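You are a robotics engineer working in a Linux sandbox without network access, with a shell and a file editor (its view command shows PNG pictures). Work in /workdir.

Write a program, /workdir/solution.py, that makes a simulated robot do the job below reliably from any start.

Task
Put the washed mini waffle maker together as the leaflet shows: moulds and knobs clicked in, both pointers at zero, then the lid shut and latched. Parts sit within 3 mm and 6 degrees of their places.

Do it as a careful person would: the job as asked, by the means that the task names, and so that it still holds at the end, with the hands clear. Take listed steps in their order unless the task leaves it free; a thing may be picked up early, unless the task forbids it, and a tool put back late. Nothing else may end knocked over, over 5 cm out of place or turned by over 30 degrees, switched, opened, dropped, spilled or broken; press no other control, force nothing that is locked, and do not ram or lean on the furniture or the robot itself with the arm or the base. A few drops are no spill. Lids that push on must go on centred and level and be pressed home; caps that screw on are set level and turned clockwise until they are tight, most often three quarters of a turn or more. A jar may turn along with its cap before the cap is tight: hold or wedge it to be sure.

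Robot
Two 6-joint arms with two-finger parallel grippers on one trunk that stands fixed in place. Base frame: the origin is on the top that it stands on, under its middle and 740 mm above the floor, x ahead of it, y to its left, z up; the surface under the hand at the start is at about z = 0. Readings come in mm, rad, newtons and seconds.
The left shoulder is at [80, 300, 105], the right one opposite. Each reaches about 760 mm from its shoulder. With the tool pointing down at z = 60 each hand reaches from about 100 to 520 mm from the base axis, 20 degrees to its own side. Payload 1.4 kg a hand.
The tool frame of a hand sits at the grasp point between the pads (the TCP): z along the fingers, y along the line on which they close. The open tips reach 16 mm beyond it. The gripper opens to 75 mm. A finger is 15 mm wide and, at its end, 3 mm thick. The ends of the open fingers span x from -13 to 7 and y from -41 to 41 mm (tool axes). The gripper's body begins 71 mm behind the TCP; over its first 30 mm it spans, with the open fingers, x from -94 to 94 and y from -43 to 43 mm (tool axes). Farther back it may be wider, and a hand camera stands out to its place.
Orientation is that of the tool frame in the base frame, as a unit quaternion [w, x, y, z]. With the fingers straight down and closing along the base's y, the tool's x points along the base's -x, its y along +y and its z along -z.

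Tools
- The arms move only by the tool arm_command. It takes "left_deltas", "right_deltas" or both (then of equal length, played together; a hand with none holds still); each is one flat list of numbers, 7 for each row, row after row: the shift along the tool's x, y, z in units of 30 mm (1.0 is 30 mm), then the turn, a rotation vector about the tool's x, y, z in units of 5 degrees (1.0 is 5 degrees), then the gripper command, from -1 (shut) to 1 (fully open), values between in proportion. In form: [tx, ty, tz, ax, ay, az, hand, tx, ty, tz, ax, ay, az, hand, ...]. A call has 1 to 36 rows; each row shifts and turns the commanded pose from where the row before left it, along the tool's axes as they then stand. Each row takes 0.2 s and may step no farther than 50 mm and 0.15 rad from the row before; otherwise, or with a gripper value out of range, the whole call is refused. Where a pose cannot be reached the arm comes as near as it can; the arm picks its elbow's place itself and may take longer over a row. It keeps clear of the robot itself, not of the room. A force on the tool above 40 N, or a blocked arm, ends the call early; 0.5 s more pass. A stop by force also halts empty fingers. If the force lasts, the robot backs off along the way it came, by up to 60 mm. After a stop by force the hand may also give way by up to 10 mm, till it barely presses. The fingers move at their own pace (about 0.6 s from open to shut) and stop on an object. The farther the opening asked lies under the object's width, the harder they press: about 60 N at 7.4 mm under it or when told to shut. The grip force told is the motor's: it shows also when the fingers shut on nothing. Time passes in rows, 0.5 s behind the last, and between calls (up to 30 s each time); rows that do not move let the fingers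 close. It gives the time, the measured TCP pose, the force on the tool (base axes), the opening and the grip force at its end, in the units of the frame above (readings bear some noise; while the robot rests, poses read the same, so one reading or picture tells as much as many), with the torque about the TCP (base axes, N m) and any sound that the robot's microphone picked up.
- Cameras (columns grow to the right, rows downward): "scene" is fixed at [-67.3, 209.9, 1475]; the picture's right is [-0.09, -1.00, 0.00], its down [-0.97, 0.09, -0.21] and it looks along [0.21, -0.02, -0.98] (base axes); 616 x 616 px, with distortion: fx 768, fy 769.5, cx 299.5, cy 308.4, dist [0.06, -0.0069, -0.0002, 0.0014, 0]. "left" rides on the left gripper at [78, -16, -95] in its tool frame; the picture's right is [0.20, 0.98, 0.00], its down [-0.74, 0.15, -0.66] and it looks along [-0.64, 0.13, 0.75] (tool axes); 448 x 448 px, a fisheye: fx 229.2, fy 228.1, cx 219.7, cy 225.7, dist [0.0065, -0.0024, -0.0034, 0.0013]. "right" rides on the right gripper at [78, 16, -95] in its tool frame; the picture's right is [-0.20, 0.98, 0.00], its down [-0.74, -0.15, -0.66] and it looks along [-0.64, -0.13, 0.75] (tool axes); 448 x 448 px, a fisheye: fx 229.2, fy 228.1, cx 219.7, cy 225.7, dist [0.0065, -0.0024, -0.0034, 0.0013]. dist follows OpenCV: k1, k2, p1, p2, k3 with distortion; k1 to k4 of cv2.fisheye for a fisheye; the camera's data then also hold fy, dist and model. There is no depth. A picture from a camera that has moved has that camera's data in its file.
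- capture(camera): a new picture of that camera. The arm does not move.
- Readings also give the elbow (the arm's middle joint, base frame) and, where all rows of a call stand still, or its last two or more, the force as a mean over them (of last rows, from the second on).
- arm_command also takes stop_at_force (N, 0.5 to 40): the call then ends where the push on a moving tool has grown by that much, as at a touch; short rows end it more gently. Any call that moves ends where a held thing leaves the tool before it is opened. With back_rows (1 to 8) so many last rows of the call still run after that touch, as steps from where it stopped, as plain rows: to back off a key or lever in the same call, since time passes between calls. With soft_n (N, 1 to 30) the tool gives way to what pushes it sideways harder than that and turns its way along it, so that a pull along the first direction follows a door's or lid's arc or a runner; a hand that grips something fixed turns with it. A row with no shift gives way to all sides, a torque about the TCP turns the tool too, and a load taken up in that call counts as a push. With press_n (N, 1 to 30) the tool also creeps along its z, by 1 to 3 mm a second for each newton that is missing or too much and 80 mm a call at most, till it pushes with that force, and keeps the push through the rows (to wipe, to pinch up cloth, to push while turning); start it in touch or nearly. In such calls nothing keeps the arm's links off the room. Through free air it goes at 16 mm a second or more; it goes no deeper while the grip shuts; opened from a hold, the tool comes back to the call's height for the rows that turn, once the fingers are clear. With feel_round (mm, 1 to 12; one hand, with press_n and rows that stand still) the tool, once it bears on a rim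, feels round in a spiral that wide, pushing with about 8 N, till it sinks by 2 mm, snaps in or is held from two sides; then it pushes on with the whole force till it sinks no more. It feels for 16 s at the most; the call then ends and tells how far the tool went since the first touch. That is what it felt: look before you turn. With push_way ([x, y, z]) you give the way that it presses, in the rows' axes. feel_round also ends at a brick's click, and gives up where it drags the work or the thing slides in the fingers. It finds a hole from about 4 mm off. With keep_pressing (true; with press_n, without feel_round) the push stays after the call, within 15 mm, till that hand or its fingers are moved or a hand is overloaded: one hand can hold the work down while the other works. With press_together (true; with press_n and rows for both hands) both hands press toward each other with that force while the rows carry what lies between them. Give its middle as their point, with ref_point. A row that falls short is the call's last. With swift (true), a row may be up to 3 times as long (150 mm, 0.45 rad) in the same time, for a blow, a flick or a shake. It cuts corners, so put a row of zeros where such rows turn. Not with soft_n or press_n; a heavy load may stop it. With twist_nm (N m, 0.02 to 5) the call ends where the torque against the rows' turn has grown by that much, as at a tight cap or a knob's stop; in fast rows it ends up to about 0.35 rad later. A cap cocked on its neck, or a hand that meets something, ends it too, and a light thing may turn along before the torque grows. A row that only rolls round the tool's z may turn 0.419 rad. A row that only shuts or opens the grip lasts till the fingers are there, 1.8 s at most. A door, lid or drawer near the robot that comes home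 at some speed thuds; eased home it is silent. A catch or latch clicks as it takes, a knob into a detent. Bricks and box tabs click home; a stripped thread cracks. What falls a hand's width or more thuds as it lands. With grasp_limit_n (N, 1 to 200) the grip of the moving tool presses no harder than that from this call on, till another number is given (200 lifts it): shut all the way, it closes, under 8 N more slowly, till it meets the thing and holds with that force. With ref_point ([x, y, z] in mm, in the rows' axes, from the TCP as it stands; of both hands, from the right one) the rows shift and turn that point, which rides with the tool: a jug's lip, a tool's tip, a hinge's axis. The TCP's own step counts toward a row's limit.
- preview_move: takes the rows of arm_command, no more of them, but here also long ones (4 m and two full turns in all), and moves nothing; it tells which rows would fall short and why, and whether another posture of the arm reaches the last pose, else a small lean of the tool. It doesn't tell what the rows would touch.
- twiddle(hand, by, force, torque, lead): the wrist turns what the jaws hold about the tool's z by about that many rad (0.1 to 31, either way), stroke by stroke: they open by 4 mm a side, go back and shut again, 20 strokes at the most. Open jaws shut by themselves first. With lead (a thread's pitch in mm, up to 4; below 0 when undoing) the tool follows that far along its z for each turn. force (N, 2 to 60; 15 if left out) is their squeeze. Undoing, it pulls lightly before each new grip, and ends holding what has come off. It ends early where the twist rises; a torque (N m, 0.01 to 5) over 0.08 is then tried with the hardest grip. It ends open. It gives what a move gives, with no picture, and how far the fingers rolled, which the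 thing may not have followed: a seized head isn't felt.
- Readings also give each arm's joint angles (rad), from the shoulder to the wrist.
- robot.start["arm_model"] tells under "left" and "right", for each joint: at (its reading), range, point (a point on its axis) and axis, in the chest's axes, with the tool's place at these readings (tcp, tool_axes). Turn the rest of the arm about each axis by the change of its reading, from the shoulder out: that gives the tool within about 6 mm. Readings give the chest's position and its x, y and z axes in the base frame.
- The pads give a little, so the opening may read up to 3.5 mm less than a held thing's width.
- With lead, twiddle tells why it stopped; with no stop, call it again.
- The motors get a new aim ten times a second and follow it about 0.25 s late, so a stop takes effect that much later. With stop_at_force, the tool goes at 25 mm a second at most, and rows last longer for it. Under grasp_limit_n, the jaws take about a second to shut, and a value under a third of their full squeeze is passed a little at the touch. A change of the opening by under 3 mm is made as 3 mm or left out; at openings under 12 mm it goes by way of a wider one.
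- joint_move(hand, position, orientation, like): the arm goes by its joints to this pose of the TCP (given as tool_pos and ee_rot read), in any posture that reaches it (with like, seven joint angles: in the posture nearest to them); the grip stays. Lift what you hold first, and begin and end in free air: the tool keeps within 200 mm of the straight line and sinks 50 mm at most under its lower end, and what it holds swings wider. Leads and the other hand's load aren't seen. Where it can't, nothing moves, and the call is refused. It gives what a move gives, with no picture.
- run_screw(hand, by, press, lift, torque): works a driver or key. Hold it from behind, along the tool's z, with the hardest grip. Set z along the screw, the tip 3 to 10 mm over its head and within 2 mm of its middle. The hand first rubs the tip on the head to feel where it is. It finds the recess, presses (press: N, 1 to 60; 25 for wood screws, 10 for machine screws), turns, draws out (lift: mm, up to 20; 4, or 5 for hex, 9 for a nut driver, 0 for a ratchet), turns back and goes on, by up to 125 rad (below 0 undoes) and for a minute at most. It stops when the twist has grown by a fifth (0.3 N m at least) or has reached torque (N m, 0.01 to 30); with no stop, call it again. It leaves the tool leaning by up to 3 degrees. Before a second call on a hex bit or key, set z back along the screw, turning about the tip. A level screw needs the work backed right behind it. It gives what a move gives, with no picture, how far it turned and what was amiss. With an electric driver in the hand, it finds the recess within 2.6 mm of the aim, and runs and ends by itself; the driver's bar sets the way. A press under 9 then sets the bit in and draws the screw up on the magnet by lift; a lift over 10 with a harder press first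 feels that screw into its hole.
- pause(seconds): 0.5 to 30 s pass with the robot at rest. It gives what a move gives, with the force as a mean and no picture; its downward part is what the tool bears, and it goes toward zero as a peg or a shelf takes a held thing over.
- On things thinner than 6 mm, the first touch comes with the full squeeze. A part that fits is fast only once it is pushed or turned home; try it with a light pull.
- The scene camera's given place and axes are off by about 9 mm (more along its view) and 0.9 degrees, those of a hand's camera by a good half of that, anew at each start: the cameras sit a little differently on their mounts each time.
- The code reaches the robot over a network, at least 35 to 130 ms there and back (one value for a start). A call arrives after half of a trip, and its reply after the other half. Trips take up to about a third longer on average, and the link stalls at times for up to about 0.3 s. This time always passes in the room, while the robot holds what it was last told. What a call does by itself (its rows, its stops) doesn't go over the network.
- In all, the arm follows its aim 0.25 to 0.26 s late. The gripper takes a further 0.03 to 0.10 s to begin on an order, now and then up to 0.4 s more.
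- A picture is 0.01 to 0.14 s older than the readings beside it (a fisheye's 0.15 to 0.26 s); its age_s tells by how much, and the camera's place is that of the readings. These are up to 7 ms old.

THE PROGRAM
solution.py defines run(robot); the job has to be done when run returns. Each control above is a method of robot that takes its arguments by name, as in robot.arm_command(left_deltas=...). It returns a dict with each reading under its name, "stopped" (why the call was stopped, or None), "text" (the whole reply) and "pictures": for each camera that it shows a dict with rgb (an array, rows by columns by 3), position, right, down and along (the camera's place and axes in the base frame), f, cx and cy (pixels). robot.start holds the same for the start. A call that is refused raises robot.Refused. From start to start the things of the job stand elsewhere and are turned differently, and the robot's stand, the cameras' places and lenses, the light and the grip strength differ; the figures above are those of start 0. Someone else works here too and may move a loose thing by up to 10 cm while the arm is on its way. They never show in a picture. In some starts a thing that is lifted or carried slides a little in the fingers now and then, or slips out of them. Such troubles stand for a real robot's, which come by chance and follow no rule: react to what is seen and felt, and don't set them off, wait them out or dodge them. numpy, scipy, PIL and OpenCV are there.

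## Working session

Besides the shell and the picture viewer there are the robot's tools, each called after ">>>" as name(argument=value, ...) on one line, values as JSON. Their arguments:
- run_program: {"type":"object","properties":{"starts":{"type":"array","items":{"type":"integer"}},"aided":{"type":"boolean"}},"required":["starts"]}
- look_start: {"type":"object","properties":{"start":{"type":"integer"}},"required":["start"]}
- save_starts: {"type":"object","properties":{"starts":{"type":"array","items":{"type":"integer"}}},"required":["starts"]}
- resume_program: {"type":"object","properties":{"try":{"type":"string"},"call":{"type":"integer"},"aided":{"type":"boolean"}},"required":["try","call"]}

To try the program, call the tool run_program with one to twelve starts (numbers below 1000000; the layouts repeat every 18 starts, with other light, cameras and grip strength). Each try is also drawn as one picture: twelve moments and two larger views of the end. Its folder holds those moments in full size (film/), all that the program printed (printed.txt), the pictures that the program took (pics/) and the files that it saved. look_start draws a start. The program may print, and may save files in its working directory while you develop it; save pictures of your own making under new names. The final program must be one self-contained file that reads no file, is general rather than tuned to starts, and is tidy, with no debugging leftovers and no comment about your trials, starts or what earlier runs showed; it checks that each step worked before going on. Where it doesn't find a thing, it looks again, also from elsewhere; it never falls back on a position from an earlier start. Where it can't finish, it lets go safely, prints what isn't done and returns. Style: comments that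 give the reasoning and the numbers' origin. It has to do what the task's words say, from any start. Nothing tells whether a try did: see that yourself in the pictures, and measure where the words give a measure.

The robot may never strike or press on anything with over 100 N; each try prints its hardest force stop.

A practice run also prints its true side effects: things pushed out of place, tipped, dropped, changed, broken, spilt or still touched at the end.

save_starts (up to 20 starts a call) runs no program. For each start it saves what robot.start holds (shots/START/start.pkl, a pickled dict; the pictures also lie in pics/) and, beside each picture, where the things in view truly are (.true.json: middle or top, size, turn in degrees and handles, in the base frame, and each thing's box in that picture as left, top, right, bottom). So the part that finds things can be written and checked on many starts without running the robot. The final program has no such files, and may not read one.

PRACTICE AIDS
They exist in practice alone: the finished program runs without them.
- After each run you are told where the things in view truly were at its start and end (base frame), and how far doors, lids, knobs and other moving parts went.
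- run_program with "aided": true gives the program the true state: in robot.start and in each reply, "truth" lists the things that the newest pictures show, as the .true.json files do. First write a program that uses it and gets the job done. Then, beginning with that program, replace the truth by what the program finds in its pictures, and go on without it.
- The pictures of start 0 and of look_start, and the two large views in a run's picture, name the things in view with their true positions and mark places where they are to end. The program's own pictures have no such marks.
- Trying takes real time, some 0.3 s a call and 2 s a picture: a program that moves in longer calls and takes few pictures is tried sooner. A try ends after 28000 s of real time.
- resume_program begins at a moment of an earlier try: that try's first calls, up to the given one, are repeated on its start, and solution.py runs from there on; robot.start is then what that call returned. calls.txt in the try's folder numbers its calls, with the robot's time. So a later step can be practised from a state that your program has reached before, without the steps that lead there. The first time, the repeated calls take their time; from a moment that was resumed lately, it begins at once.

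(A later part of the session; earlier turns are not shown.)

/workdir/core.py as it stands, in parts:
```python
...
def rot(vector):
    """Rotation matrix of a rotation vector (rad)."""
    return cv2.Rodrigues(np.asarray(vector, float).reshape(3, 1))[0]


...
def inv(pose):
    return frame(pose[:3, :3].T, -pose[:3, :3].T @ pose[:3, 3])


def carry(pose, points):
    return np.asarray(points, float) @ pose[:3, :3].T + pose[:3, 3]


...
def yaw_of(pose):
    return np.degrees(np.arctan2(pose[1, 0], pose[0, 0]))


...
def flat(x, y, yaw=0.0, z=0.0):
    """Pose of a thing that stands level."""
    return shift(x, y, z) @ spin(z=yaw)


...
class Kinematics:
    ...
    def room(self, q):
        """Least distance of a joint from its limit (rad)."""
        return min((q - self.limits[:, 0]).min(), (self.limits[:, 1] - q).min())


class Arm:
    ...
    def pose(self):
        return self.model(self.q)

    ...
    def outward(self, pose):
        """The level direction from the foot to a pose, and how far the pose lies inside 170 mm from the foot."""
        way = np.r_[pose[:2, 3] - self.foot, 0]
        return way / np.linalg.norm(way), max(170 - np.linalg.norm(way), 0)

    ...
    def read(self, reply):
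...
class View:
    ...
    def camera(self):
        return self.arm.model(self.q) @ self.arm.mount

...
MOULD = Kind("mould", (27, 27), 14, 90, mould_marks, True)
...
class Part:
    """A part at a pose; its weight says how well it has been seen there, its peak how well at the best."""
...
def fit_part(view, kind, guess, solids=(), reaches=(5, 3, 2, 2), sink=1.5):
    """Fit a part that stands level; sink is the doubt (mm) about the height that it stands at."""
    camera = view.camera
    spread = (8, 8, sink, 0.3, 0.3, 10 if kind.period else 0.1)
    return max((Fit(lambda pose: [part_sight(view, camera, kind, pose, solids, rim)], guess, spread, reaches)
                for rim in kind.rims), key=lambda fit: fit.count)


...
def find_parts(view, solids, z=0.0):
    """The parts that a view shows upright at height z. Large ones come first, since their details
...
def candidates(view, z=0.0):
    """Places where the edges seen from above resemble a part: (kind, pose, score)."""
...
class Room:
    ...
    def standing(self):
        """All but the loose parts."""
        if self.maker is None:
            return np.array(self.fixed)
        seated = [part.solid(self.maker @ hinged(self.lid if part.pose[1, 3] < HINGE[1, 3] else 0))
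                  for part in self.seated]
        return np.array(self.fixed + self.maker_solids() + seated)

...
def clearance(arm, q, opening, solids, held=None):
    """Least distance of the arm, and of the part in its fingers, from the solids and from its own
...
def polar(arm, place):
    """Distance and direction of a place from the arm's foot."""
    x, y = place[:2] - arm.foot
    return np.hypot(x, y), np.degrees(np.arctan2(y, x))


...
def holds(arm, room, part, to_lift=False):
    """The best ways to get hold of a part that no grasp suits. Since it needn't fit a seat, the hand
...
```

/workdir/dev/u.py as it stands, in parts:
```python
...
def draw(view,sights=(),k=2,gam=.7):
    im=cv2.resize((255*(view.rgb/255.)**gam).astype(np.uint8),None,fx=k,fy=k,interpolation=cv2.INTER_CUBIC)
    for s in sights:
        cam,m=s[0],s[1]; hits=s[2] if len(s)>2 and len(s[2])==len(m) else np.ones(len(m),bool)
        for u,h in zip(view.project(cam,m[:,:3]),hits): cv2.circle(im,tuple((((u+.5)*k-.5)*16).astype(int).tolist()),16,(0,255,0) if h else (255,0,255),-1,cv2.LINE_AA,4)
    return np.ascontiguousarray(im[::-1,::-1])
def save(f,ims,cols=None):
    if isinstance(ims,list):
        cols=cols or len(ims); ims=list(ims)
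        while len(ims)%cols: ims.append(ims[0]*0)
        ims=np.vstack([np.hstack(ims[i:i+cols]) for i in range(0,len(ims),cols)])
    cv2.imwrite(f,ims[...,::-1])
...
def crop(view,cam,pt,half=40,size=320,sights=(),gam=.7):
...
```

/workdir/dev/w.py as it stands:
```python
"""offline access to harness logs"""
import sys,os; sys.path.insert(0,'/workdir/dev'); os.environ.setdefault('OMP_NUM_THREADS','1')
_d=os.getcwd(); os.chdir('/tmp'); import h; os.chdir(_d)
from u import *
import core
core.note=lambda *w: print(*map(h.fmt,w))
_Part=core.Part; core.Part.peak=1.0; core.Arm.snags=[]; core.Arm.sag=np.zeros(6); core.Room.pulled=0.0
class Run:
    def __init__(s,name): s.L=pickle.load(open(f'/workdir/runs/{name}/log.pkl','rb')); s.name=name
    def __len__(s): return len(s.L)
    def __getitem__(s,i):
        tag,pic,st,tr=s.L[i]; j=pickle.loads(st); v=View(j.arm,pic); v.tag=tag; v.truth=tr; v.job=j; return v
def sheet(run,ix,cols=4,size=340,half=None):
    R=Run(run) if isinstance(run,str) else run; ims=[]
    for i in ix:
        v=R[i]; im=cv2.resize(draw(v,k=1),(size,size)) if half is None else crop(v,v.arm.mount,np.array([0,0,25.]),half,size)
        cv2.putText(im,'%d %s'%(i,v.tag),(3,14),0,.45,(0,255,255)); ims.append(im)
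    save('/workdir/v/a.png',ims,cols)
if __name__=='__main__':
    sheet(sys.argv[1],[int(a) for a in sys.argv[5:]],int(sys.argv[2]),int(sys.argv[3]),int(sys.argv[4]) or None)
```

View /workdir/runs/042_start110/film.png

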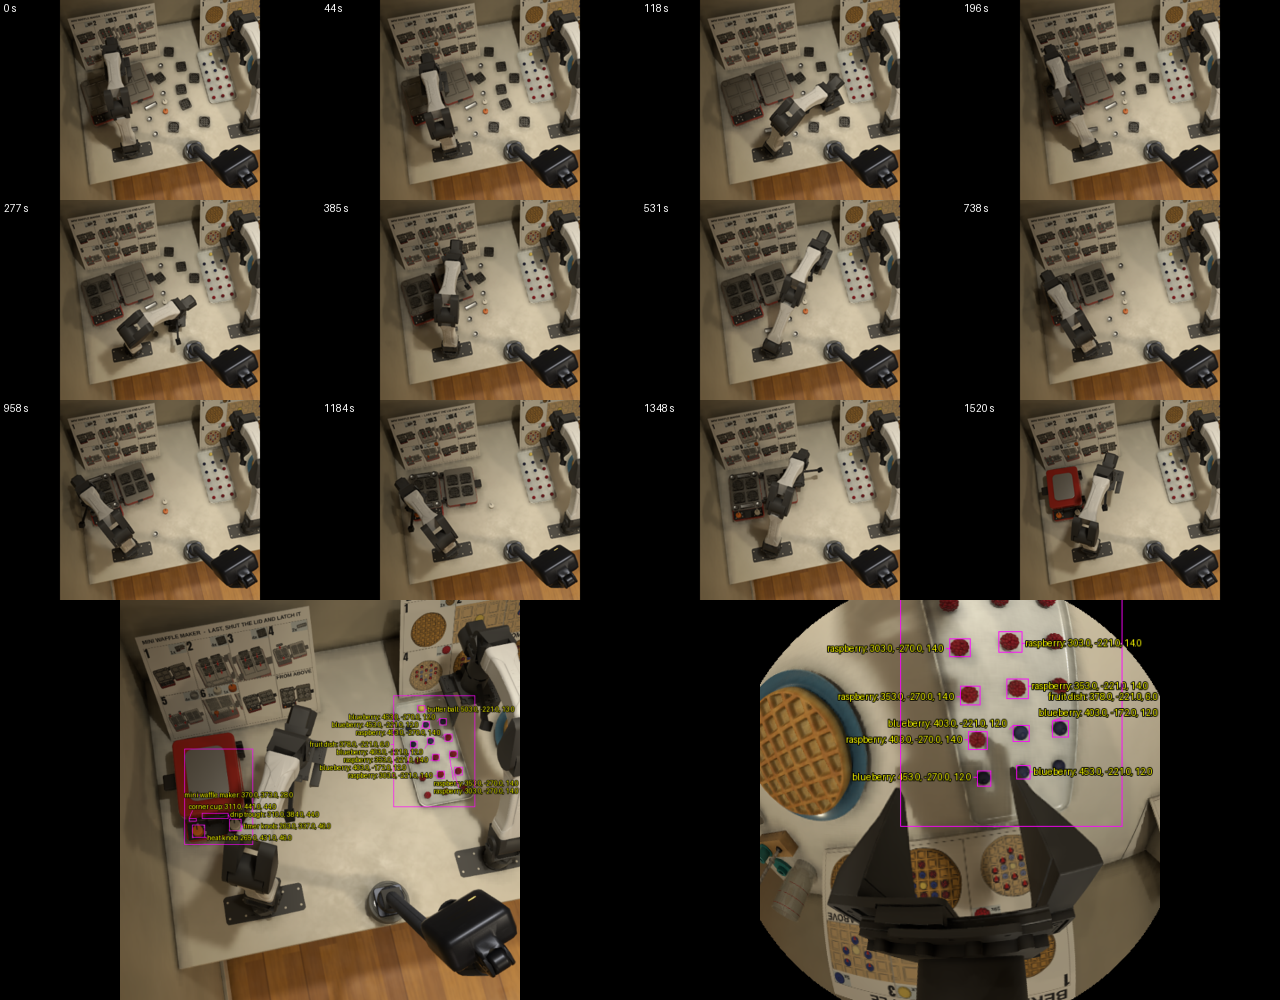

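```bash
cd /workdir && cat > dev/t100.py <<'E'
import glob,re,sys
for d in sorted(glob.glob('runs/04[1-9]_start*')):
    out=[];cur=None
    for l in open(d+'/notes.txt'):
        m=re.search(r'(mould|heat knob|timer knob|drip trough|corner cup) \[.*pitch ([-\d.]+)',l)
        if m: cur=(m[1][0],float(m[2]))
        m=re.search(r'press (\d+) \[(.*)\] (\d)',l)
        if m and (m[3]!='0' or m[1]=='30'):
            o=[float(x) for x in m[2].split()]; out.append('%s%.0f:%s%s(%.0f)'%(cur[0] if cur[0]!='m' else '',cur[1],m[1],'' if m[3]!='0' else 'X',max(abs(o[3]),abs(o[4]))))
    print(d[-3:],' '.join(out[:14]))
E
python dev/t100.py; python dev/w.py 042_start118 4 340 75 17 18 19 20 2>/dev/null
```

```text
101 10:20(1) 5:25(2) 5:25(2) 5:20(1) 5:25(2) 5:25(2) 20:25(1) 10:20(1) h5:20(1) t5:20(0)
102 15:30X(6) 15:30X(8) 20:20(1) 5:25(3) 10:25(1) 5:20(1) 5:20(1) 10:20(1) 5:20(0)
105 5:25(2) 5:20(1) 5:25(2) 5:20(1) 10:25(2) 15:20(1) 5:20(0) 5:25(1) h10:20(2) t5:20(1)
t90 20:20(1) 5:20(1) 5:25(1) 5:20(0) 5:25(1) 5:20(1) 20:25(1) 20:25(0) h5:25(2) t5:20(0)
t92 5:25(2) 5:25(1) 5:20(0) 5:20(0) 15:25(2) 20:20(1) 5:20(1) 10:20(0)
t93 20:25(2) 5:25(2) 5:25(1) 5:20(0) 5:20(0) 5:20(1) 10:20(0) 5:20(0)
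t94 5:25(2) 5:25(2) 5:25(1) 5:20(0) 10:20(1) 20:25(1) 5:20(0) 5:20(1) h5:20(1) t5:20(1)
t95 5:20(1) 5:20(1) 5:20(1) 5:20(0) 10:20(1) 15:25(1) 5:25(0) 10:20(1)
t96 5:25(2) 5:25(2) 5:25(1) 5:25(1) 5:25(1) 5:25(1) 5:20(0) 5:25(0)
t99 5:25(2) 5:25(2) 5:20(1) 5:20(0) 5:25(1) 5:25(2) 5:25(1) 5:25(1) h20:30X(4) h20:20(3) t5:20(0)
108 20:20(1) 5:25(2) 5:25(1) 5:25(1) 5:20(1) 5:20(1) 20:20(0) 20:20(0) h5:20(0) t5:20(0)
110 20:25(1) 5:20(1) 5:25(1) 5:20(0) 15:20(1) 20:20(1) 5:20(0) 15:20(1) h5:20(1) t5:20(0)
111 20:25(2) 5:25(2) 5:25(1) 5:20(0) 5:20(1) 5:25(1) 10:20(0) 10:20(0) h5:25(1) t5:20(0)
112 5:20(1) 5:25(2) 5:20(0) 5:20(0) 10:20(1) 20:25(2) 10:20(0) 10:30X(1) 10:30X(1) 10:30X(2) 5:20(0) h5:25(1) t5:20(0)
113 5:20(1) 5:25(1) 5:20(0) 5:20(0) 10:25(1) 15:20(1) 10:20(0) 10:20(0)
114 5:25(2) 5:20(1) 5:20(1) 5:25(1) 5:25(1) 5:20(1) 15:20(0) 5:20(0) h5:20(1) t5:20(0)
117 5:20(0) 5:20(0) 5:20(0) 5:20(0) 5:25(2) 5:20(1) 5:20(0) 10:20(0) h5:20(0) t5:20(0)
118 20:30X(8) 20:30X(7) 20:30X(8) 20:30X(7) 20:30X(7) 20:30X(7) 20:30X(7) 20:30X(7) 20:30X(8) 20:30X(8) 20:30X(8) 20:30X(7) 20:30X(6) 20:30X(7)
119 10:25(2) 5:25(2) 5:25(2) 5:20(1) 5:25(2) 5:20(1) 20:20(1)
120 15:30X(7) 5:20(1) 10:20(1) 5:20(1) 5:25(2) 10:20(1) 5:20(1) 15:20(0) h5:20(1) t5:20(0)
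```

View /workdir/v/a.png

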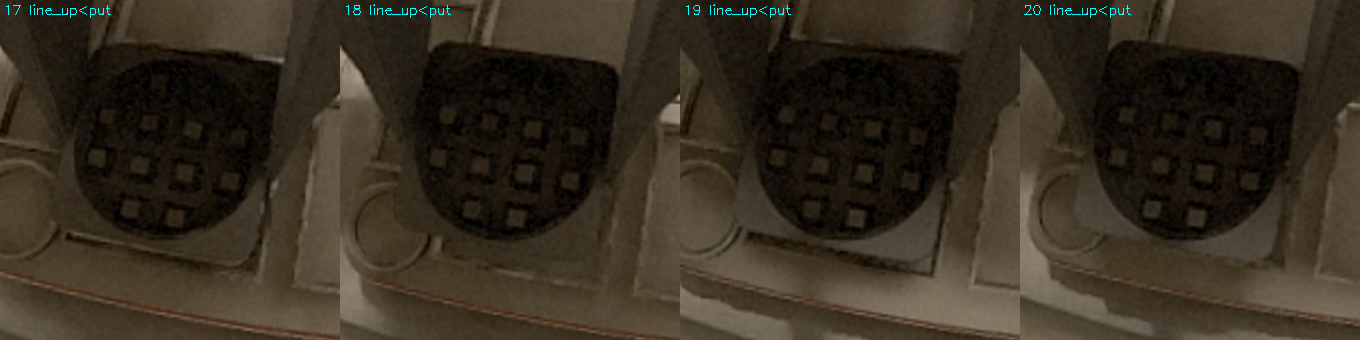

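```bash
cd /workdir && cat > dev/t101.py <<'E'
from w import *
import glob,re
rows=[]
for d in sorted(glob.glob('runs/04[1-9]_start*')):
    R=Run(d[5:]); L=open(d+'/notes.txt').read().split('\n'); seen=set()
    for k,l in enumerate(L):
        m=re.search(r'p(\d+)   press 20 \[(.*)\] (\d)',l)
        if not m: continue
        j=pickle.loads(R.L[int(m[1])][2]); a=j.arm; P=a.pose; way=a.outward(P)[0]; o=[float(x) for x in m[2].split()]
        if j.held.kind is not MOULD: continue
        q=a.q; goalP=P@j.held.pose; z=goalP[:3,:3].T@P[:3,2]; z=rot([0,0,np.radians(yaw_of(goalP))])@z
        out=np.degrees(np.arcsin(z@way)); lat=np.degrees(np.arcsin(z@np.cross([0,0,1],way)))
        key=(round(out/3),round(lat/3),round(P[0,3]/20),round(P[1,3]/20))
        if key in seen: continue
        seen.add(key)
        ok=any(re.search(r'press \d+ \[.*\] 1',x) for x in L[k:k+3])
        rows.append((out,lat,polar(a,P[:3,3])[0],q[5],max(abs(o[3]),abs(o[4])),ok,d[-3:]))
rows.sort()
for r in rows:
    if abs(r[0])>9 or abs(r[1])>9 or not r[5]: print('out %.0f lat %.0f r %.0f roll %.1f tilt %.1f %s %s'%r)
print(np.percentile([r[4] for r in rows if abs(r[0])<9 and abs(r[1])<9],[10,50,90,100]))
E
python dev/t101.py
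```

```text
out -14 lat 3 r 299 roll -0.1 tilt 0.4 True 114
out 5 lat 13 r 430 roll -1.7 tilt 3.7 False 120
out 5 lat 13 r 431 roll -1.7 tilt 3.5 False 102
out 7 lat 17 r 431 roll -1.7 tilt 4.3 False 102
out 7 lat 18 r 403 roll -1.7 tilt 4.2 False 118
out 7 lat 20 r 403 roll -1.7 tilt 4.3 False 118
out 8 lat 22 r 401 roll -1.7 tilt 4.9 False 118
out 8 lat 22 r 403 roll -1.7 tilt 5.2 False 118
out 8 lat 23 r 401 roll -1.7 tilt 5.0 False 118
out 9 lat 4 r 331 roll 0.4 tilt 0.5 False 112
out 9 lat 23 r 401 roll -1.7 tilt 4.9 False 118
out 9 lat 2 r 291 roll 0.1 tilt 0.3 True 113
out 9 lat 1 r 319 roll 0.1 tilt 0.7 True 101
out 9 lat 1 r 299 roll 0.1 tilt 0.2 True 111
out 9 lat -1 r 299 roll -0.2 tilt 0.3 True t93
out 9 lat 1 r 387 roll 0.1 tilt 0.6 True 112
out 9 lat -1 r 299 roll -0.2 tilt 0.2 True 111
out 11 lat 15 r 449 roll 0.9 tilt 1.4 True 111
out 11 lat 15 r 446 roll 1.0 tilt 1.0 True t90
out 11 lat 15 r 445 roll 0.9 tilt 1.2 True 108
out 11 lat 16 r 450 roll 0.9 tilt 1.3 True t93
out 12 lat 7 r 336 roll 0.5 tilt 0.7 True 110
out 12 lat 4 r 340 roll 0.3 tilt 0.5 True 120
out 13 lat 5 r 374 roll 0.3 tilt 0.7 True 113
out 14 lat 4 r 376 roll 0.3 tilt 0.7 True 110
out 14 lat 6 r 380 roll 0.4 tilt 1.2 True t92
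out 14 lat 2 r 367 roll 0.1 tilt 1.1 True 105
out 14 lat 5 r 372 roll 0.3 tilt 0.6 True t95
out 17 lat 10 r 410 roll 0.6 tilt 0.8 True t92
out 18 lat 8 r 398 roll 0.4 tilt 0.8 True 110
out 18 lat -7 r 431 roll -0.3 tilt 0.8 True 102
out 18 lat 5 r 398 roll 0.3 tilt 0.8 True t94
out 19 lat 6 r 400 roll 0.3 tilt 1.0 True 112
out 19 lat -4 r 377 roll -0.2 tilt 0.7 True 110
out 19 lat 2 r 284 roll 0.1 tilt 0.5 True 108
out 19 lat -4 r 294 roll -0.2 tilt 0.5 True t90
out 19 lat -3 r 321 roll -0.2 tilt 0.7 True 101
out 19 lat -3 r 317 roll -0.2 tilt 0.8 True 119
out 20 lat 1 r 286 roll 0.0 tilt 0.3 True t90
out 20 lat -4 r 294 roll -0.2 tilt 0.2 True 108
[0.3 0.7 1.3 1.6]
```

```bash
cd /workdir && grep -n "STATE" runs/042_start119/notes.txt | tail -2; awk '/STATE mould/{c++} c>=7' runs/042_start119/notes.txt | cut -c1-170 | head -30; echo; grep -v "held\|maker\|press\|eased\|down \[\|refit\|lie \|gripped" runs/042_start114/notes.txt | awk '/STATE mould/{c++} c>=6' | cut -c1-150 | head -50
```

```text
88:182 p38 STATE mould t 389.40
101:206 p42 STATE mould t 432.90
206 p42 STATE mould t 432.90
209 p43 drag [-114.7    7.8    0. ]
209 p43 hold mould [635.4 103.2] 0 None lean 30.00 cost 47.15
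209 p43   tight way -1.83 30.75 2.77
212 p44   refit 0.10 12 [ 5.  -4.9  1.3 -0.   0.  -3.9]
212 p44 TROUBLE the mould is not seen under the hand
215 p44   TEXT arm_command left hand out of reach, approached as far as the arm can: row 2 (row 2: the arm can't take that pose from this posture; short by 5.0 mm and 0.0
219 p45   hint mould 0.09 9 7.57

175 p38 STATE mould t 378.20
178 p39   hint mould 0.05 6 3.28
180 p40   hint mould 0.04 5 3.17
183 p41   hint mould 0.06 7 1.58
185 p42 mould [ -34.5 -148.3] from [ 54.4 153.1] cost 18.41 pitch 20.00
192 p43   TEXT arm_command left hand out of reach, approached as far as the arm can: row 1 (row 1: the arm would meet the robot's body; short by 3.0 m
192 p43 TROUBLE the fingers met something over the mould
200 p44   hint mould 0.81 102 2.60
200 p44 mould [ -34.5 -148.3] from [ 54.8 153.3] cost 22.16 pitch 15.00
236 p47 STATE mould t 510.90
239 p48 drag [-88.8  14.5   0. ]
239 p48 hold mould [576.1  67.4] 0 None lean 24.00 cost 27.95
239 p48   tight way -4.42 53.47 -4.42
241 p49 TROUBLE the arm does not reach (575, 68, 28)
244 p49   STOP stopped in row 2 (left hand): the force on the tool passed its limit at 40 N (the readings are from after the stop); the
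244 p49   TEXT arm_command stopped in row 2 (left hand): the force on the tool passed its limit at 40 N (the readings are from after the stop); the co
246 p49   STOP stopped in row 2 (left hand): the force on the tool passed its limit at 40 N (the readings are from after the stop); the
247 p49   STOP stopped in row 2 (left hand): the force on the tool passed its limit at 40 N (the readings are from after the stop); the
248 p49   STOP stopped in row 2 (left hand): the force on the tool passed its limit at 40 N (the readings are from after the stop); the
249 p49   STOP stopped in row 2 (left hand): the force on the tool passed its limit at 40 N (the readings are from after the stop); the
250 p49   STOP stopped in row 2 (left hand): the force on the tool passed its limit at 40 N (the readings are from after the stop); the
251 p49   STOP stopped in row 2 (left hand): the force on the tool passed its limit at 40 N (the readings are from after the stop); the
253 p49   STOP stopped in row 1 (left hand): the force on the tool passed its limit at 40 N (the readings are from after the stop); the
253 p49   TEXT arm_command stopped in row 1 (left hand): the force on the tool passed its limit at 40 N (the readings are from after the stop); the co
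255 p49   STOP stopped in row 2 (left hand): the force on the tool passed its limit at 40 N (the readings are from after the stop); the
260 p50 drag [-88.8  14.5   0. ]
260 p50 hold mould [579.2  65.6] 0 None lean 30.00 cost 31.86
267 p52   left 90.00 15.95 [-6.7  2.7  1.5]
268 p52   left 55.10 15.78 [ 7.2 -3.   5.3]
269 p52   left 0.25 14.91 [ 7.3 -3.   4.5]
277 p53   hint mould 0.17 23 2.24
279 p54 mould [ -34.5 -218.3] from [468.6  79. ] cost 4.46 pitch 5.00
300 p57 STATE mould t 627.70
303 p58   hint drip trough 0.81 29 0.46
303 p58 drip trough [84.  0.] from [171.  441.5] cost 9.52 pitch 10.00
331 p65 pinch 67.60 [ 1.5 -0.6 -2.4 -0.1  0.1 -0.1]
331 p65     creep [ 3.2 -0.1  0. ] 0.00
332 p65     creep [ 2.8 -0.  -0. ] 0.20
333 p65     creep [ 2.6  0.4 -0.1] -0.10
334 p65     creep [ 1.9  0.4 -0.1] 0.10
335 p65     creep [ 1.7  0.5 -0.1] 0.08
336 p65     creep [ 1.6  0.7 -0. ] 0.11
337 p65     creep [ 0.9  0.6 -0. ] 0.36
338 p65     creep [-0.9  0.5  0.1] 0.21
346 p67 STATE drip trough t 706.60
348 p68   hint drip trough 0.92 33 1.52
348 p68 drag [ 29.7 111.1   0. ]
348 p68 hold drip trough [133.5 319.7] 36 None lean 6.00 cost 141.32
356 p69   slid 3.14 [-0.9  5.9 -0.6] [-2.3 -3.1 -1.5] 35.60
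357 p69   slid 1.49 [ 2.8 13.9 -0.8] [-1.8 -4.2 -0.8] 35.60
```

```bash
cd /workdir && cat > dev/t102.py <<'E'
from w import *
np.set_printoptions(precision=2,suppress=True,linewidth=200)
ims=[]
for name,ix in (('042_start119',(43,44,45)),('042_start114',(48,49,50))):
    R=Run(name)
    for i in ix:
        v=R[i]; a=v.job.arm; room=v.job.room; print(name,i,v.tag,a.pose[:3,3].round(),a.q,'gap',room.gap,[round(clearance(a,a.q,a.width,s[None])) for s in room.fixed])
        im=cv2.resize(draw(v,k=1),(400,400)); cv2.putText(im,'%d %s'%(i,v.tag),(3,14),0,.45,(0,255,255)); ims.append(im)
    for s in room.fixed[-2:]: T=np.vstack([s[:12].reshape(3,4),[0,0,0,1]]); print(inv(T)[:3,3],s[12:15], 'y edges',inv(T)[1,3]-s[13],inv(T)[1,3]+s[13])
save('/workdir/v/a.png',ims,3)
E
python dev/t102.py; sed -n '239,256p' runs/042_start114/calls.txt | cut -c1-140;  sed -n '208,216p' runs/042_start119/calls.txt | cut -c1-140
```

```text
042_start119 43 inspect<choose [532. 137. 113.] [ 0.33  0.83  0.71  1.27  1.55 -0.01] gap [557.91  45.9 ] [306, 298, 306, 306, 306, 31, 133]
042_start119 44 refit<come_down [617.  96.  47.] [ 0.41  1.03  0.68  0.91  1.58 -0.72] gap [557.91  45.9 ] [336, 253, 354, 318, 397, 14, 68]
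042_start119 45 inspect<choose [531. 139. 105.] [ 0.32  0.84  0.71  1.28  1.54 -0.01] gap [557.91  45.9 ] [305, 300, 305, 305, 305, 26, 132]
[704.81 527.2   15.33] [127.5 372.8 222.5] y edges 154.39633628779262 900.0
[ 704.81 -481.3    15.33] [127.5 418.7 222.5] y edges -900.0 -62.60366371220732
042_start114 48 inspect<choose [475. 114. 106.] [0.42 0.57 1.14 1.02 1.54 0.1 ] gap [536.5   56.01] [279, 263, 279, 279, 279, 53, 107]
042_start114 49 refit<come_down [572.  69.  48.] [0.42 1.07 0.52 1.05 1.54 0.11] gap [536.5   56.01] [336, 263, 359, 324, 377, 7, 11]
042_start114 50 inspect<choose [478. 112. 105.] [0.42 0.59 1.11 1.03 1.54 0.1 ] gap [536.5   56.01] [282, 261, 283, 283, 283, 50, 104]
[683.39 511.26  15.33] [127.5  388.74 222.5 ] y edges 122.51279003465652 900.0
[ 683.39 -455.24   15.33] [127.5  444.76 222.5 ] y edges -900.0 -10.487209965343482
239 516.7 s capture
240 524.1 s arm_command
241 524.1 s capture
242 525.5 s arm_command
243 526.5 s arm_command
244 527.7 s arm_command
245 528.6 s arm_command
246 529.4 s arm_command
247 530.8 s arm_command
248 532.0 s arm_command
249 533.3 s arm_command
250 534.7 s arm_command
251 536.0 s arm_command
252 537.0 s arm_command
253 537.7 s arm_command
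254 538.7 s arm_command
255 539.5 s arm_command
256 540.7 s arm_command
208 438.8 s arm_command
209 438.8 s capture
210 447.2 s arm_command
211 449.6 s arm_command
212 449.7 s capture
213 451.4 s arm_command
214 452.4 s arm_command
215 453.3 s arm_command
216 454.2 s joint_move
```

View /workdir/v/a.png

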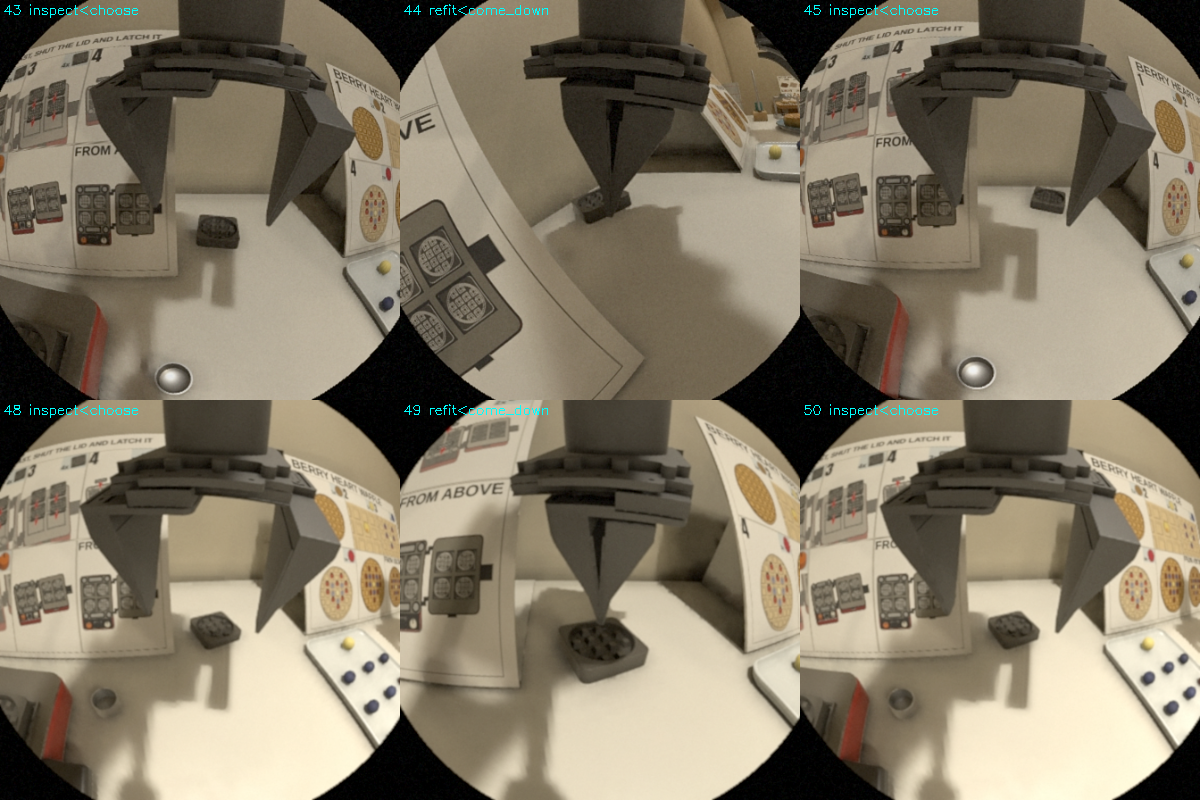

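```bash
cd /workdir && cat > dev/t103.py <<'E'
from w import *
np.set_printoptions(precision=1,suppress=True,linewidth=200)
R=Run('042_start119')
for i in range(44,62):
    v=R[i]; room=v.job.room
    f=[(p.pose[:2,3].round(),round(p.weight,2)) for p in find_parts(v,room.standing()) if p.kind is MOULD]
    c=[(p[:2,3].round(),round(s,2)) for k,p,s in candidates(v) if k is MOULD and p[0,3]>600]
    print(i,v.tag,v.arm.pose[:3,3].round(),v.camera[:3,3].round(),f,c,[(p.pose[:2,3].round(),round(p.weight,2)) for p in room.loose if p.kind is MOULD])
v=R[45]; j=v.job; arm=j.arm; room=j.room
p=Part(MOULD,flat(695,42,-24)); fit=fit_part(v,MOULD,p.pose,reaches=(12,8,5,3,2,2)); print(fit.share,fit.count,fit.pose[:3,3])
H=holds(arm,room,p); print([(round(h.cost),round(np.degrees(np.arccos(-h.pose[2,2])))) for h in H])
E
python dev/t103.py; grep -v "maker\|press\|eased\|refit\|gripped\|creep\|  lie" runs/042_start113/notes.txt | awk '/STATE drip/{c++} c>=2' | cut -c1-130 | head -70
```

```text
44 refit<come_down [617.  96.  47.] [532. 179.  92.] [] [(array([614.,  73.]), np.float32(0.31))] [(array([635., 103.]), np.float64(1.39))]
45 inspect<choose [531. 139. 105.] [423. 164. 166.] [] [(array([602., 261.]), np.float32(0.33)), (array([604., -69.]), np.float32(0.33)), (array([625., 267.]), np.float32(0.44)), (array([632., 387.]), np.float32(0.35)), (array([649.,  67.]), np.float32(0.32)), (array([658., 277.]), np.float32(0.39)), (array([676.,  54.]), np.float32(0.45))] [(array([635., 103.]), np.float64(1.39))]
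46 look_from<survey [257. 372. 134.] [190. 335. 235.] [] [] []
47 look_from<survey [232. 269. 124.] [216. 188. 219.] [] [] []
48 look_from<survey [232. 180. 136.] [161. 215. 235.] [] [] []
49 look_from<survey [175. 101. 135.] [124. 167. 230.] [] [] []
50 look_from<survey [213. -81. 138.] [167.   5. 218.] [] [] []
51 look_from<survey [392. -32. 153.] [278. -44. 205.] [] [] []
52 look_from<survey [476.  40. 161.] [395. 125. 208.] [(array([696.,  40.]), np.float64(0.2))] [(array([616., -80.]), np.float32(0.42)), (array([635., -89.]), np.float32(0.3)), (array([674.,  49.]), np.float32(0.43)), (array([698.,  40.]), np.float32(0.67))] []
53 look_from<survey [342.  47. 135.] [266. 100. 221.] [] [] []
54 look_from<survey [319. 318. 128.] [233. 306. 220.] [] [] []
55 look_from<look_into_gap [543.  45. 130.] [422.  66. 163.] [] [(array([606., -79.]), np.float32(0.31)), (array([622., 294.]), np.float32(0.35)), (array([630., -78.]), np.float32(0.35)), (array([645.,  57.]), np.float32(0.4)), (array([670.,  44.]), np.float32(0.42))] []
56 look_from<maker_views [419. 448. 130.] [318. 440. 206.] [] [(array([615., 434.]), np.float32(0.3)), (array([626., 397.]), np.float32(0.3)), (array([630., 209.]), np.float32(0.51)), (array([638., 515.]), np.float32(0.38))] [(array([696.,  40.]), np.float64(0.2))]
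57 look_from<maker_views [249. 446. 119.] [171. 417. 214.] [] [] [(array([696.,  40.]), np.float64(0.2))]
58 look_from<maker_views [357. 414. 119.] [314. 486. 214.] [] [(array([605., 548.]), np.float32(0.32)), (array([621., 387.]), np.float32(0.34)), (array([629., 423.]), np.float32(0.34)), (array([632., 503.]), np.float32(0.43))] [(array([696.,  40.]), np.float64(0.2))]
59 look_from<maker_views [381. 298. 111.] [340. 225. 206.] [] [(array([625., 249.]), np.float32(0.42)), (array([658., 250.]), np.float32(0.36))] [(array([696.,  40.]), np.float64(0.2))]
60 look_from<maker_views [425. 357. 169.] [312. 330. 220.] [] [(array([605., 568.]), np.float32(0.31)), (array([621., 418.]), np.float32(0.33)), (array([626., 232.]), np.float32(0.44)), (array([632., 459.]), np.float32(0.34)), (array([639., 424.]), np.float32(0.33)), (array([644., 343.]), np.float32(0.47)), (array([648., 172.]), np.float32(0.31))] [(array([696.,  40.]), np.float64(0.2))]
61 look_from<survey [258. 372. 135.] [188. 392. 238.] [] [] []
0.6881720430107527 64 [697.2  40.8   0.4]
[(76, 54)]
526 p81 STATE drip trough t 1082.80
529 p82 corner cup [ 84.  -57.8] from [334.7  61.9] cost 17.59 pitch 5.00
535 p83   came down [-1.1  0.5 -0.4] [1, 2]
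538 p84   held 0.83 10 4 [ 0.4 -0.1  1.3 -0.1 -1.1  0. ]
540 p85   held 0.75 9 4 [ 0.2 -0.1  1.4 -0.2 -0.4  0.1]
544 p85   down [-1.1  0.6  2.5  0.2 -0.1  0.1]
554 p88   TRUE lie [-2.8  1.6  2. ] [472.0, 328.0, 46.0] tilt 11 yaw -10.00 [-92.0]
560 p89 pinch 34.80 [  3.9 -13.9  -0.4   3.2   1.2  -1.3]
581 p92   TRUE lie None [462.0, 323.0, 48.0] tilt 0 yaw -2.00 [-92.0]
586 p93 pinch 34.50 [  4.9 -17.   -1.3   3.7   1.4  -1.3]
586 p93 TROUBLE the corner cup does not sit right
590 p93 set down at [251.3  71.9]
591 p93   STOP stopped in row 7 (left hand): the held thing left the tool; the commanded pose is now the measured one
591 p93   TEXT arm_command stopped in row 7 (left hand): the held thing left the tool; the commanded pose is now the measured one
591 p93 TROUBLE the left arm was stopped: stopped in row 7 (left hand): the held thing left the tool; the commanded pose is now th
594 p93 LOST at [417.6 211.1  85.3] [  36.6 -176.2   85.3]
602 p97 corner cup [ 84.  -57.8] from [437.3  71.7] cost 17.34 pitch 5.00
608 p98   came down [ 0.2 -0.8  1.5] [1, 2]
611 p99   held 0.55 6 28 [-0.1  0.3 -0.   0.   0.5  0.1]
613 p100   held 0.45 5 28 [-0.1  0.2  0.1  0.1  0.6  0. ]
619 p100   down [-1.3  0.3  1.   0.2 -0.2  0.1]
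629 p103   TRUE lie [-2.8  1.6  2. ] [472.0, 328.0, 46.0] tilt 11 yaw -9.00 [-92.0]
634 p104 pinch 34.10 [  3.9 -13.8  -1.5   3.    1.2  -1.3]
655 p107   TRUE lie None [462.0, 323.0, 48.0] tilt 0 yaw 8.00 [-92.0]
660 p108 pinch 34.80 [  4.2 -16.7  -1.    3.8   1.3  -1. ]
660 p108 TROUBLE the corner cup does not sit right
665 p108   STOP stopped (left hand): the held thing left the tool; the commanded pose is now the measured one
665 p108 set down at [251.3  71.9]
667 p108 TROUBLE the corner cup has slipped from the fingers
672 p108 LOST at [252.6  68.5  30.3] [-124.6 -322.9   30.3]
679 p111 corner cup [ 84.  -57.8] from [232.8 176.1] cost 19.32 pitch 5.00
684 p112   came down [-0.2 -0.2  1. ] [1, 2]
689 p113   held 0.73 11 4 [ 0.1 -0.   1.1 -0.1 -0.2  0. ]
693 p114   held 0.42 5 28 [ 0.3  0.3  3.1 -0.   0.3  0.1]
699 p114   down [ 0.1 -1.2 12.2 -1.1 -0.9  0.2]
699 p114 TROUBLE the corner cup stays 12 mm over its seat
704 p114 set down at [253.2  69.6]
707 p114   set [ 1.8 -1.9 -1.1]
716 p115 corner cup [ 84.  -57.8] from [255.3  68.4] cost 17.36 pitch 5.00
722 p116   came down [-0.3  0.3  1.9] [1, 2]
726 p117   held 0.46 6 28 [ 0.5 -0.3  3.3 -0.  -0.9 -0.1]
727 p117   STOP stopped in row 6 (left hand): the held thing left the tool; the commanded pose is now the measured one
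727 p117   TEXT arm_command stopped in row 6 (left hand): the held thing left the tool; the commanded pose is now the measured one
727 p117 TROUBLE the left arm was stopped: stopped in row 6 (left hand): the held thing left the tool; the commanded pose is now t
732 p117 LOST at [468.4 329.7  57.3] [ 85.4 -57.7  57.3]
744 p123 corner cup [ 84.  -57.8] from [201.2 219.1] cost 19.13 pitch 5.00
750 p124   came down [-0.7 -0.3  1.4] [1, 2]
754 p125   held 0.50 6 28 [ 0.3 -0.2  1.  -0.  -0.9 -0. ]
765 p126   held 0.67 8 4 [ 0.2 -0.   0.7 -0.1 -0.7  0. ]
776 p127   held 0.75 9 4 [ 0.2 -0.   0.7 -0.1 -0.9  0. ]
787 p128   held 0.83 10 4 [ 0.3 -0.1  0.8 -0.1 -1.   0. ]
798 p129   held 0.67 8 4 [ 0.2 -0.1  0.6 -0.1 -0.8  0. ]
809 p130   held 0.75 9 4 [ 0.3 -0.1  0.6 -0.1 -1.1  0. ]
819 p130 TROUBLE the corner cup does not come to rest over its seat
821 p130 set down at [252.7  70.3]
828 p130   set [ 0.5 -1.2  3.6]
837 p131 corner cup [ 84.  -57.8] from [251.9  71.3] cost 17.37 pitch 5.00
842 p132   came down [-0.6 -0.4  1.3] [1, 2]
847 p133   held 0.83 10 4 [ 0.2 -0.   0.3 -0.1 -0.8  0. ]
849 p134   held 0.83 10 4 [ 0.2 -0.   0.3 -0.1 -0.7  0.1]
850 p134   down [ 0.3 -0.2 13.5 -0.9 -1.   0.3]
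850 p134 TROUBLE the corner cup stays 14 mm over its seat
855 p134 set down at [253.   69.8]
859 p134   set [ 1.3 -2.5 -1.5]
868 p135 corner cup [ 84.  -57.8] from [252.3  69.8] cost 17.38 pitch 5.00
873 p136   came down [-1.3  1.6  1.5] [1, 2]
877 p137   held 0.58 7 4 [ 0.2  0.   0.1 -0.  -1.   0. ]
880 p138   held 0.82 9 4 [ 0.1 -0.1  0.1 -0.1 -0.6  0. ]
886 p138   down [ 0.8 -0.1 14.6 -0.6 -0.6  0.3]
886 p138 TROUBLE the corner cup stays 15 mm over its seat
```

```bash
cd /workdir && awk '$1>=544 && $1<=586' runs/042_start113/notes.txt | cut -c1-120 | grep -v creep; awk '$1>=554 && $1<=561' runs/042_start113/calls.txt; cat > dev/t104.py <<'E'
from w import *
np.set_printoptions(precision=2,suppress=True,linewidth=200)
R=Run('042_start113'); ims=[]
for i in (85,86,88,89,90,93,126,127):
    v=R[i]; a=v.job.arm; room=v.job.room; L=inv(room.maker)@a.pose
    print(i,v.tag,L[:3,3].round(1),'z',L[:3,2],'y',L[:3,1],'q',a.q,'sag',a.sag,a.width,[round(clearance(a,a.q,a.width,s[None])) for s in room.fixed[4:]])
    im=crop(v,v.camera,carry(room.maker,(84,-50,45)),60,300); cv2.putText(im,'%d %s'%(i,v.tag),(3,14),0,.45,(0,255,255)); ims.append(im)
save('/workdir/v/a.png',ims,4)
E
python dev/t104.py
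```

```text
544 p85   down [-1.1  0.6  2.5  0.2 -0.1  0.1]
549 p86   maker 0.76 466 [ 1.3  0.5  0.7 -0.2 -0.7 -0. ] [0.1 0.1 0.1]
549 p86   lie 1.00 0.41 0.67 [-3.2  0.   2. ]
552 p87   maker 0.85 604 [-0.6 -0.3  0.6  0.1 -0.1  0. ] [0.1 0.  0.1]
552 p87   lie 1.00 0.45 0.67 [-2.8  1.6  2. ]
554 p88   maker 0.74 480 [-0.1 -1.4 -1.  -0.3 -0.1  0. ] [0.1 0.1 0.2]
554 p88   lie 1.00 0.62 0.81 [-2.8  1.6  2. ]
554 p88   TRUE lie [-2.8  1.6  2. ] [472.0, 328.0, 46.0] tilt 11 yaw -10.00 [-92.0]
556 p89   maker 0.75 416 [ 1.4 -0.3 -0.4 -0.3 -0.1  0.1] [0.1 0.1 0.1]
560 p89 pinch 34.80 [  3.9 -13.9  -0.4   3.2   1.2  -1.3]
576 p90   maker 0.72 424 [-0.   1.4  0.  -0.3 -0.4  0.2] [0.1 0.1 0.2]
576 p90   lie 1.00 0.15 0.19 [-3.5  6.1  4. ]
579 p91   maker 0.89 601 [-2.3  0.  -0.1  0.   0.1 -0.2] [0.1 0.  0.1]
579 p91   lie 1.00 0.16 0.25 [0. 7. 4.]
581 p92   maker 0.75 483 [ 0.6 -0.8 -0.4 -0.2 -0.1  0. ] [0.1 0.1 0.2]
581 p92   lie 1.00 0.18 0.25 [-2.7  4.8  4. ]
581 p92   TRUE lie None [462.0, 323.0, 48.0] tilt 0 yaw -2.00 [-92.0]
583 p93   maker 0.76 426 [ 1.9 -0.2 -0.2 -0.1 -0.2 -0.1] [0.1 0.1 0.1]
586 p93 pinch 34.50 [  4.9 -17.   -1.3   3.7   1.4  -1.3]
586 p93 TROUBLE the corner cup does not sit right
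554 1143.7 s capture
555 1147.6 s arm_command
556 1147.7 s capture
557 1150.2 s arm_command
558 1152.7 s arm_command
559 1155.0 s arm_command
560 1161.6 s arm_command
561 1162.6 s arm_command
85 line_up<put [ 82.6 -58.1  75.8] z [ 0.07  0.06 -1.  ] y [-0.87  0.5  -0.03] q [-0.14  0.59  1.25  1.21  1.61  0.84] sag [ 0.   -0.   -0.01  0.    0.    0.  ] 23.5 [93, 43, 290]
86 close_views<lie_of [ 85.6 -57.9  95.6] z [ 0.05  0.07 -1.  ] y [-0.87  0.5  -0.01] q [-0.13  0.62  1.11  1.33  1.61  0.85] sag [-0.    0.   -0.02  0.01 -0.   -0.  ] 33.4 [93, 45, 295]
88 close_views<lie_of [ 77.9 -50.3 107.1] z [ 0.04 -0.08 -1.  ] y [ 0.9   0.43 -0.  ] q [-0.03  0.58  1.14  1.38  1.47 -1.21] sag [-0.    0.01 -0.02  0.01  0.   -0.  ] 75.0 [87, 45, 284]
89 pinch<true_up [ 78.2 -55.6  94.7] z [ 0.25 -0.28 -0.93] y [0.85 0.51 0.08] q [-0.11  0.38  1.48  1.05  1.24 -1.18] sag [ 0.    0.   -0.01  0.01 -0.   -0.01] 75.0 [83, 60, 270]
90 close_views<lie_of [ 98.  -51.7  98.9] z [ 0.23 -0.28 -0.93] y [0.86 0.51 0.06] q [-0.11  0.49  1.31  1.13  1.25 -1.18] sag [ 0.    0.01 -0.02  0.01 -0.   -0.  ] 35.0 [80, 56, 293]
93 pinch<true_up [ 81.1 -56.1  94.4] z [ 0.21 -0.21 -0.95] y [0.86 0.5  0.08] q [-0.08  0.42  1.42  1.1   1.32 -1.17] sag [ 0.    0.   -0.01  0.   -0.   -0.  ] 75.0 [87, 53, 275]
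126 line_up<put [ 86.4 -59.   92.3] z [ 0.13  0.07 -0.99] y [-0.86  0.5  -0.08] q [-0.13  0.54  1.25  1.2   1.6   0.85] sag [ 0.01  0.02  0.02 -0.01  0.02  0.  ] 23.3 [94, 52, 291]
127 line_up<put [ 87.8 -59.6  92.3] z [ 0.14  0.06 -0.99] y [-0.86  0.5  -0.09] q [-0.13  0.55  1.25  1.19  1.6   0.85] sag [ 0.    0.02  0.02  0.01  0.02 -0.01] 23.3 [94, 51, 292]
```

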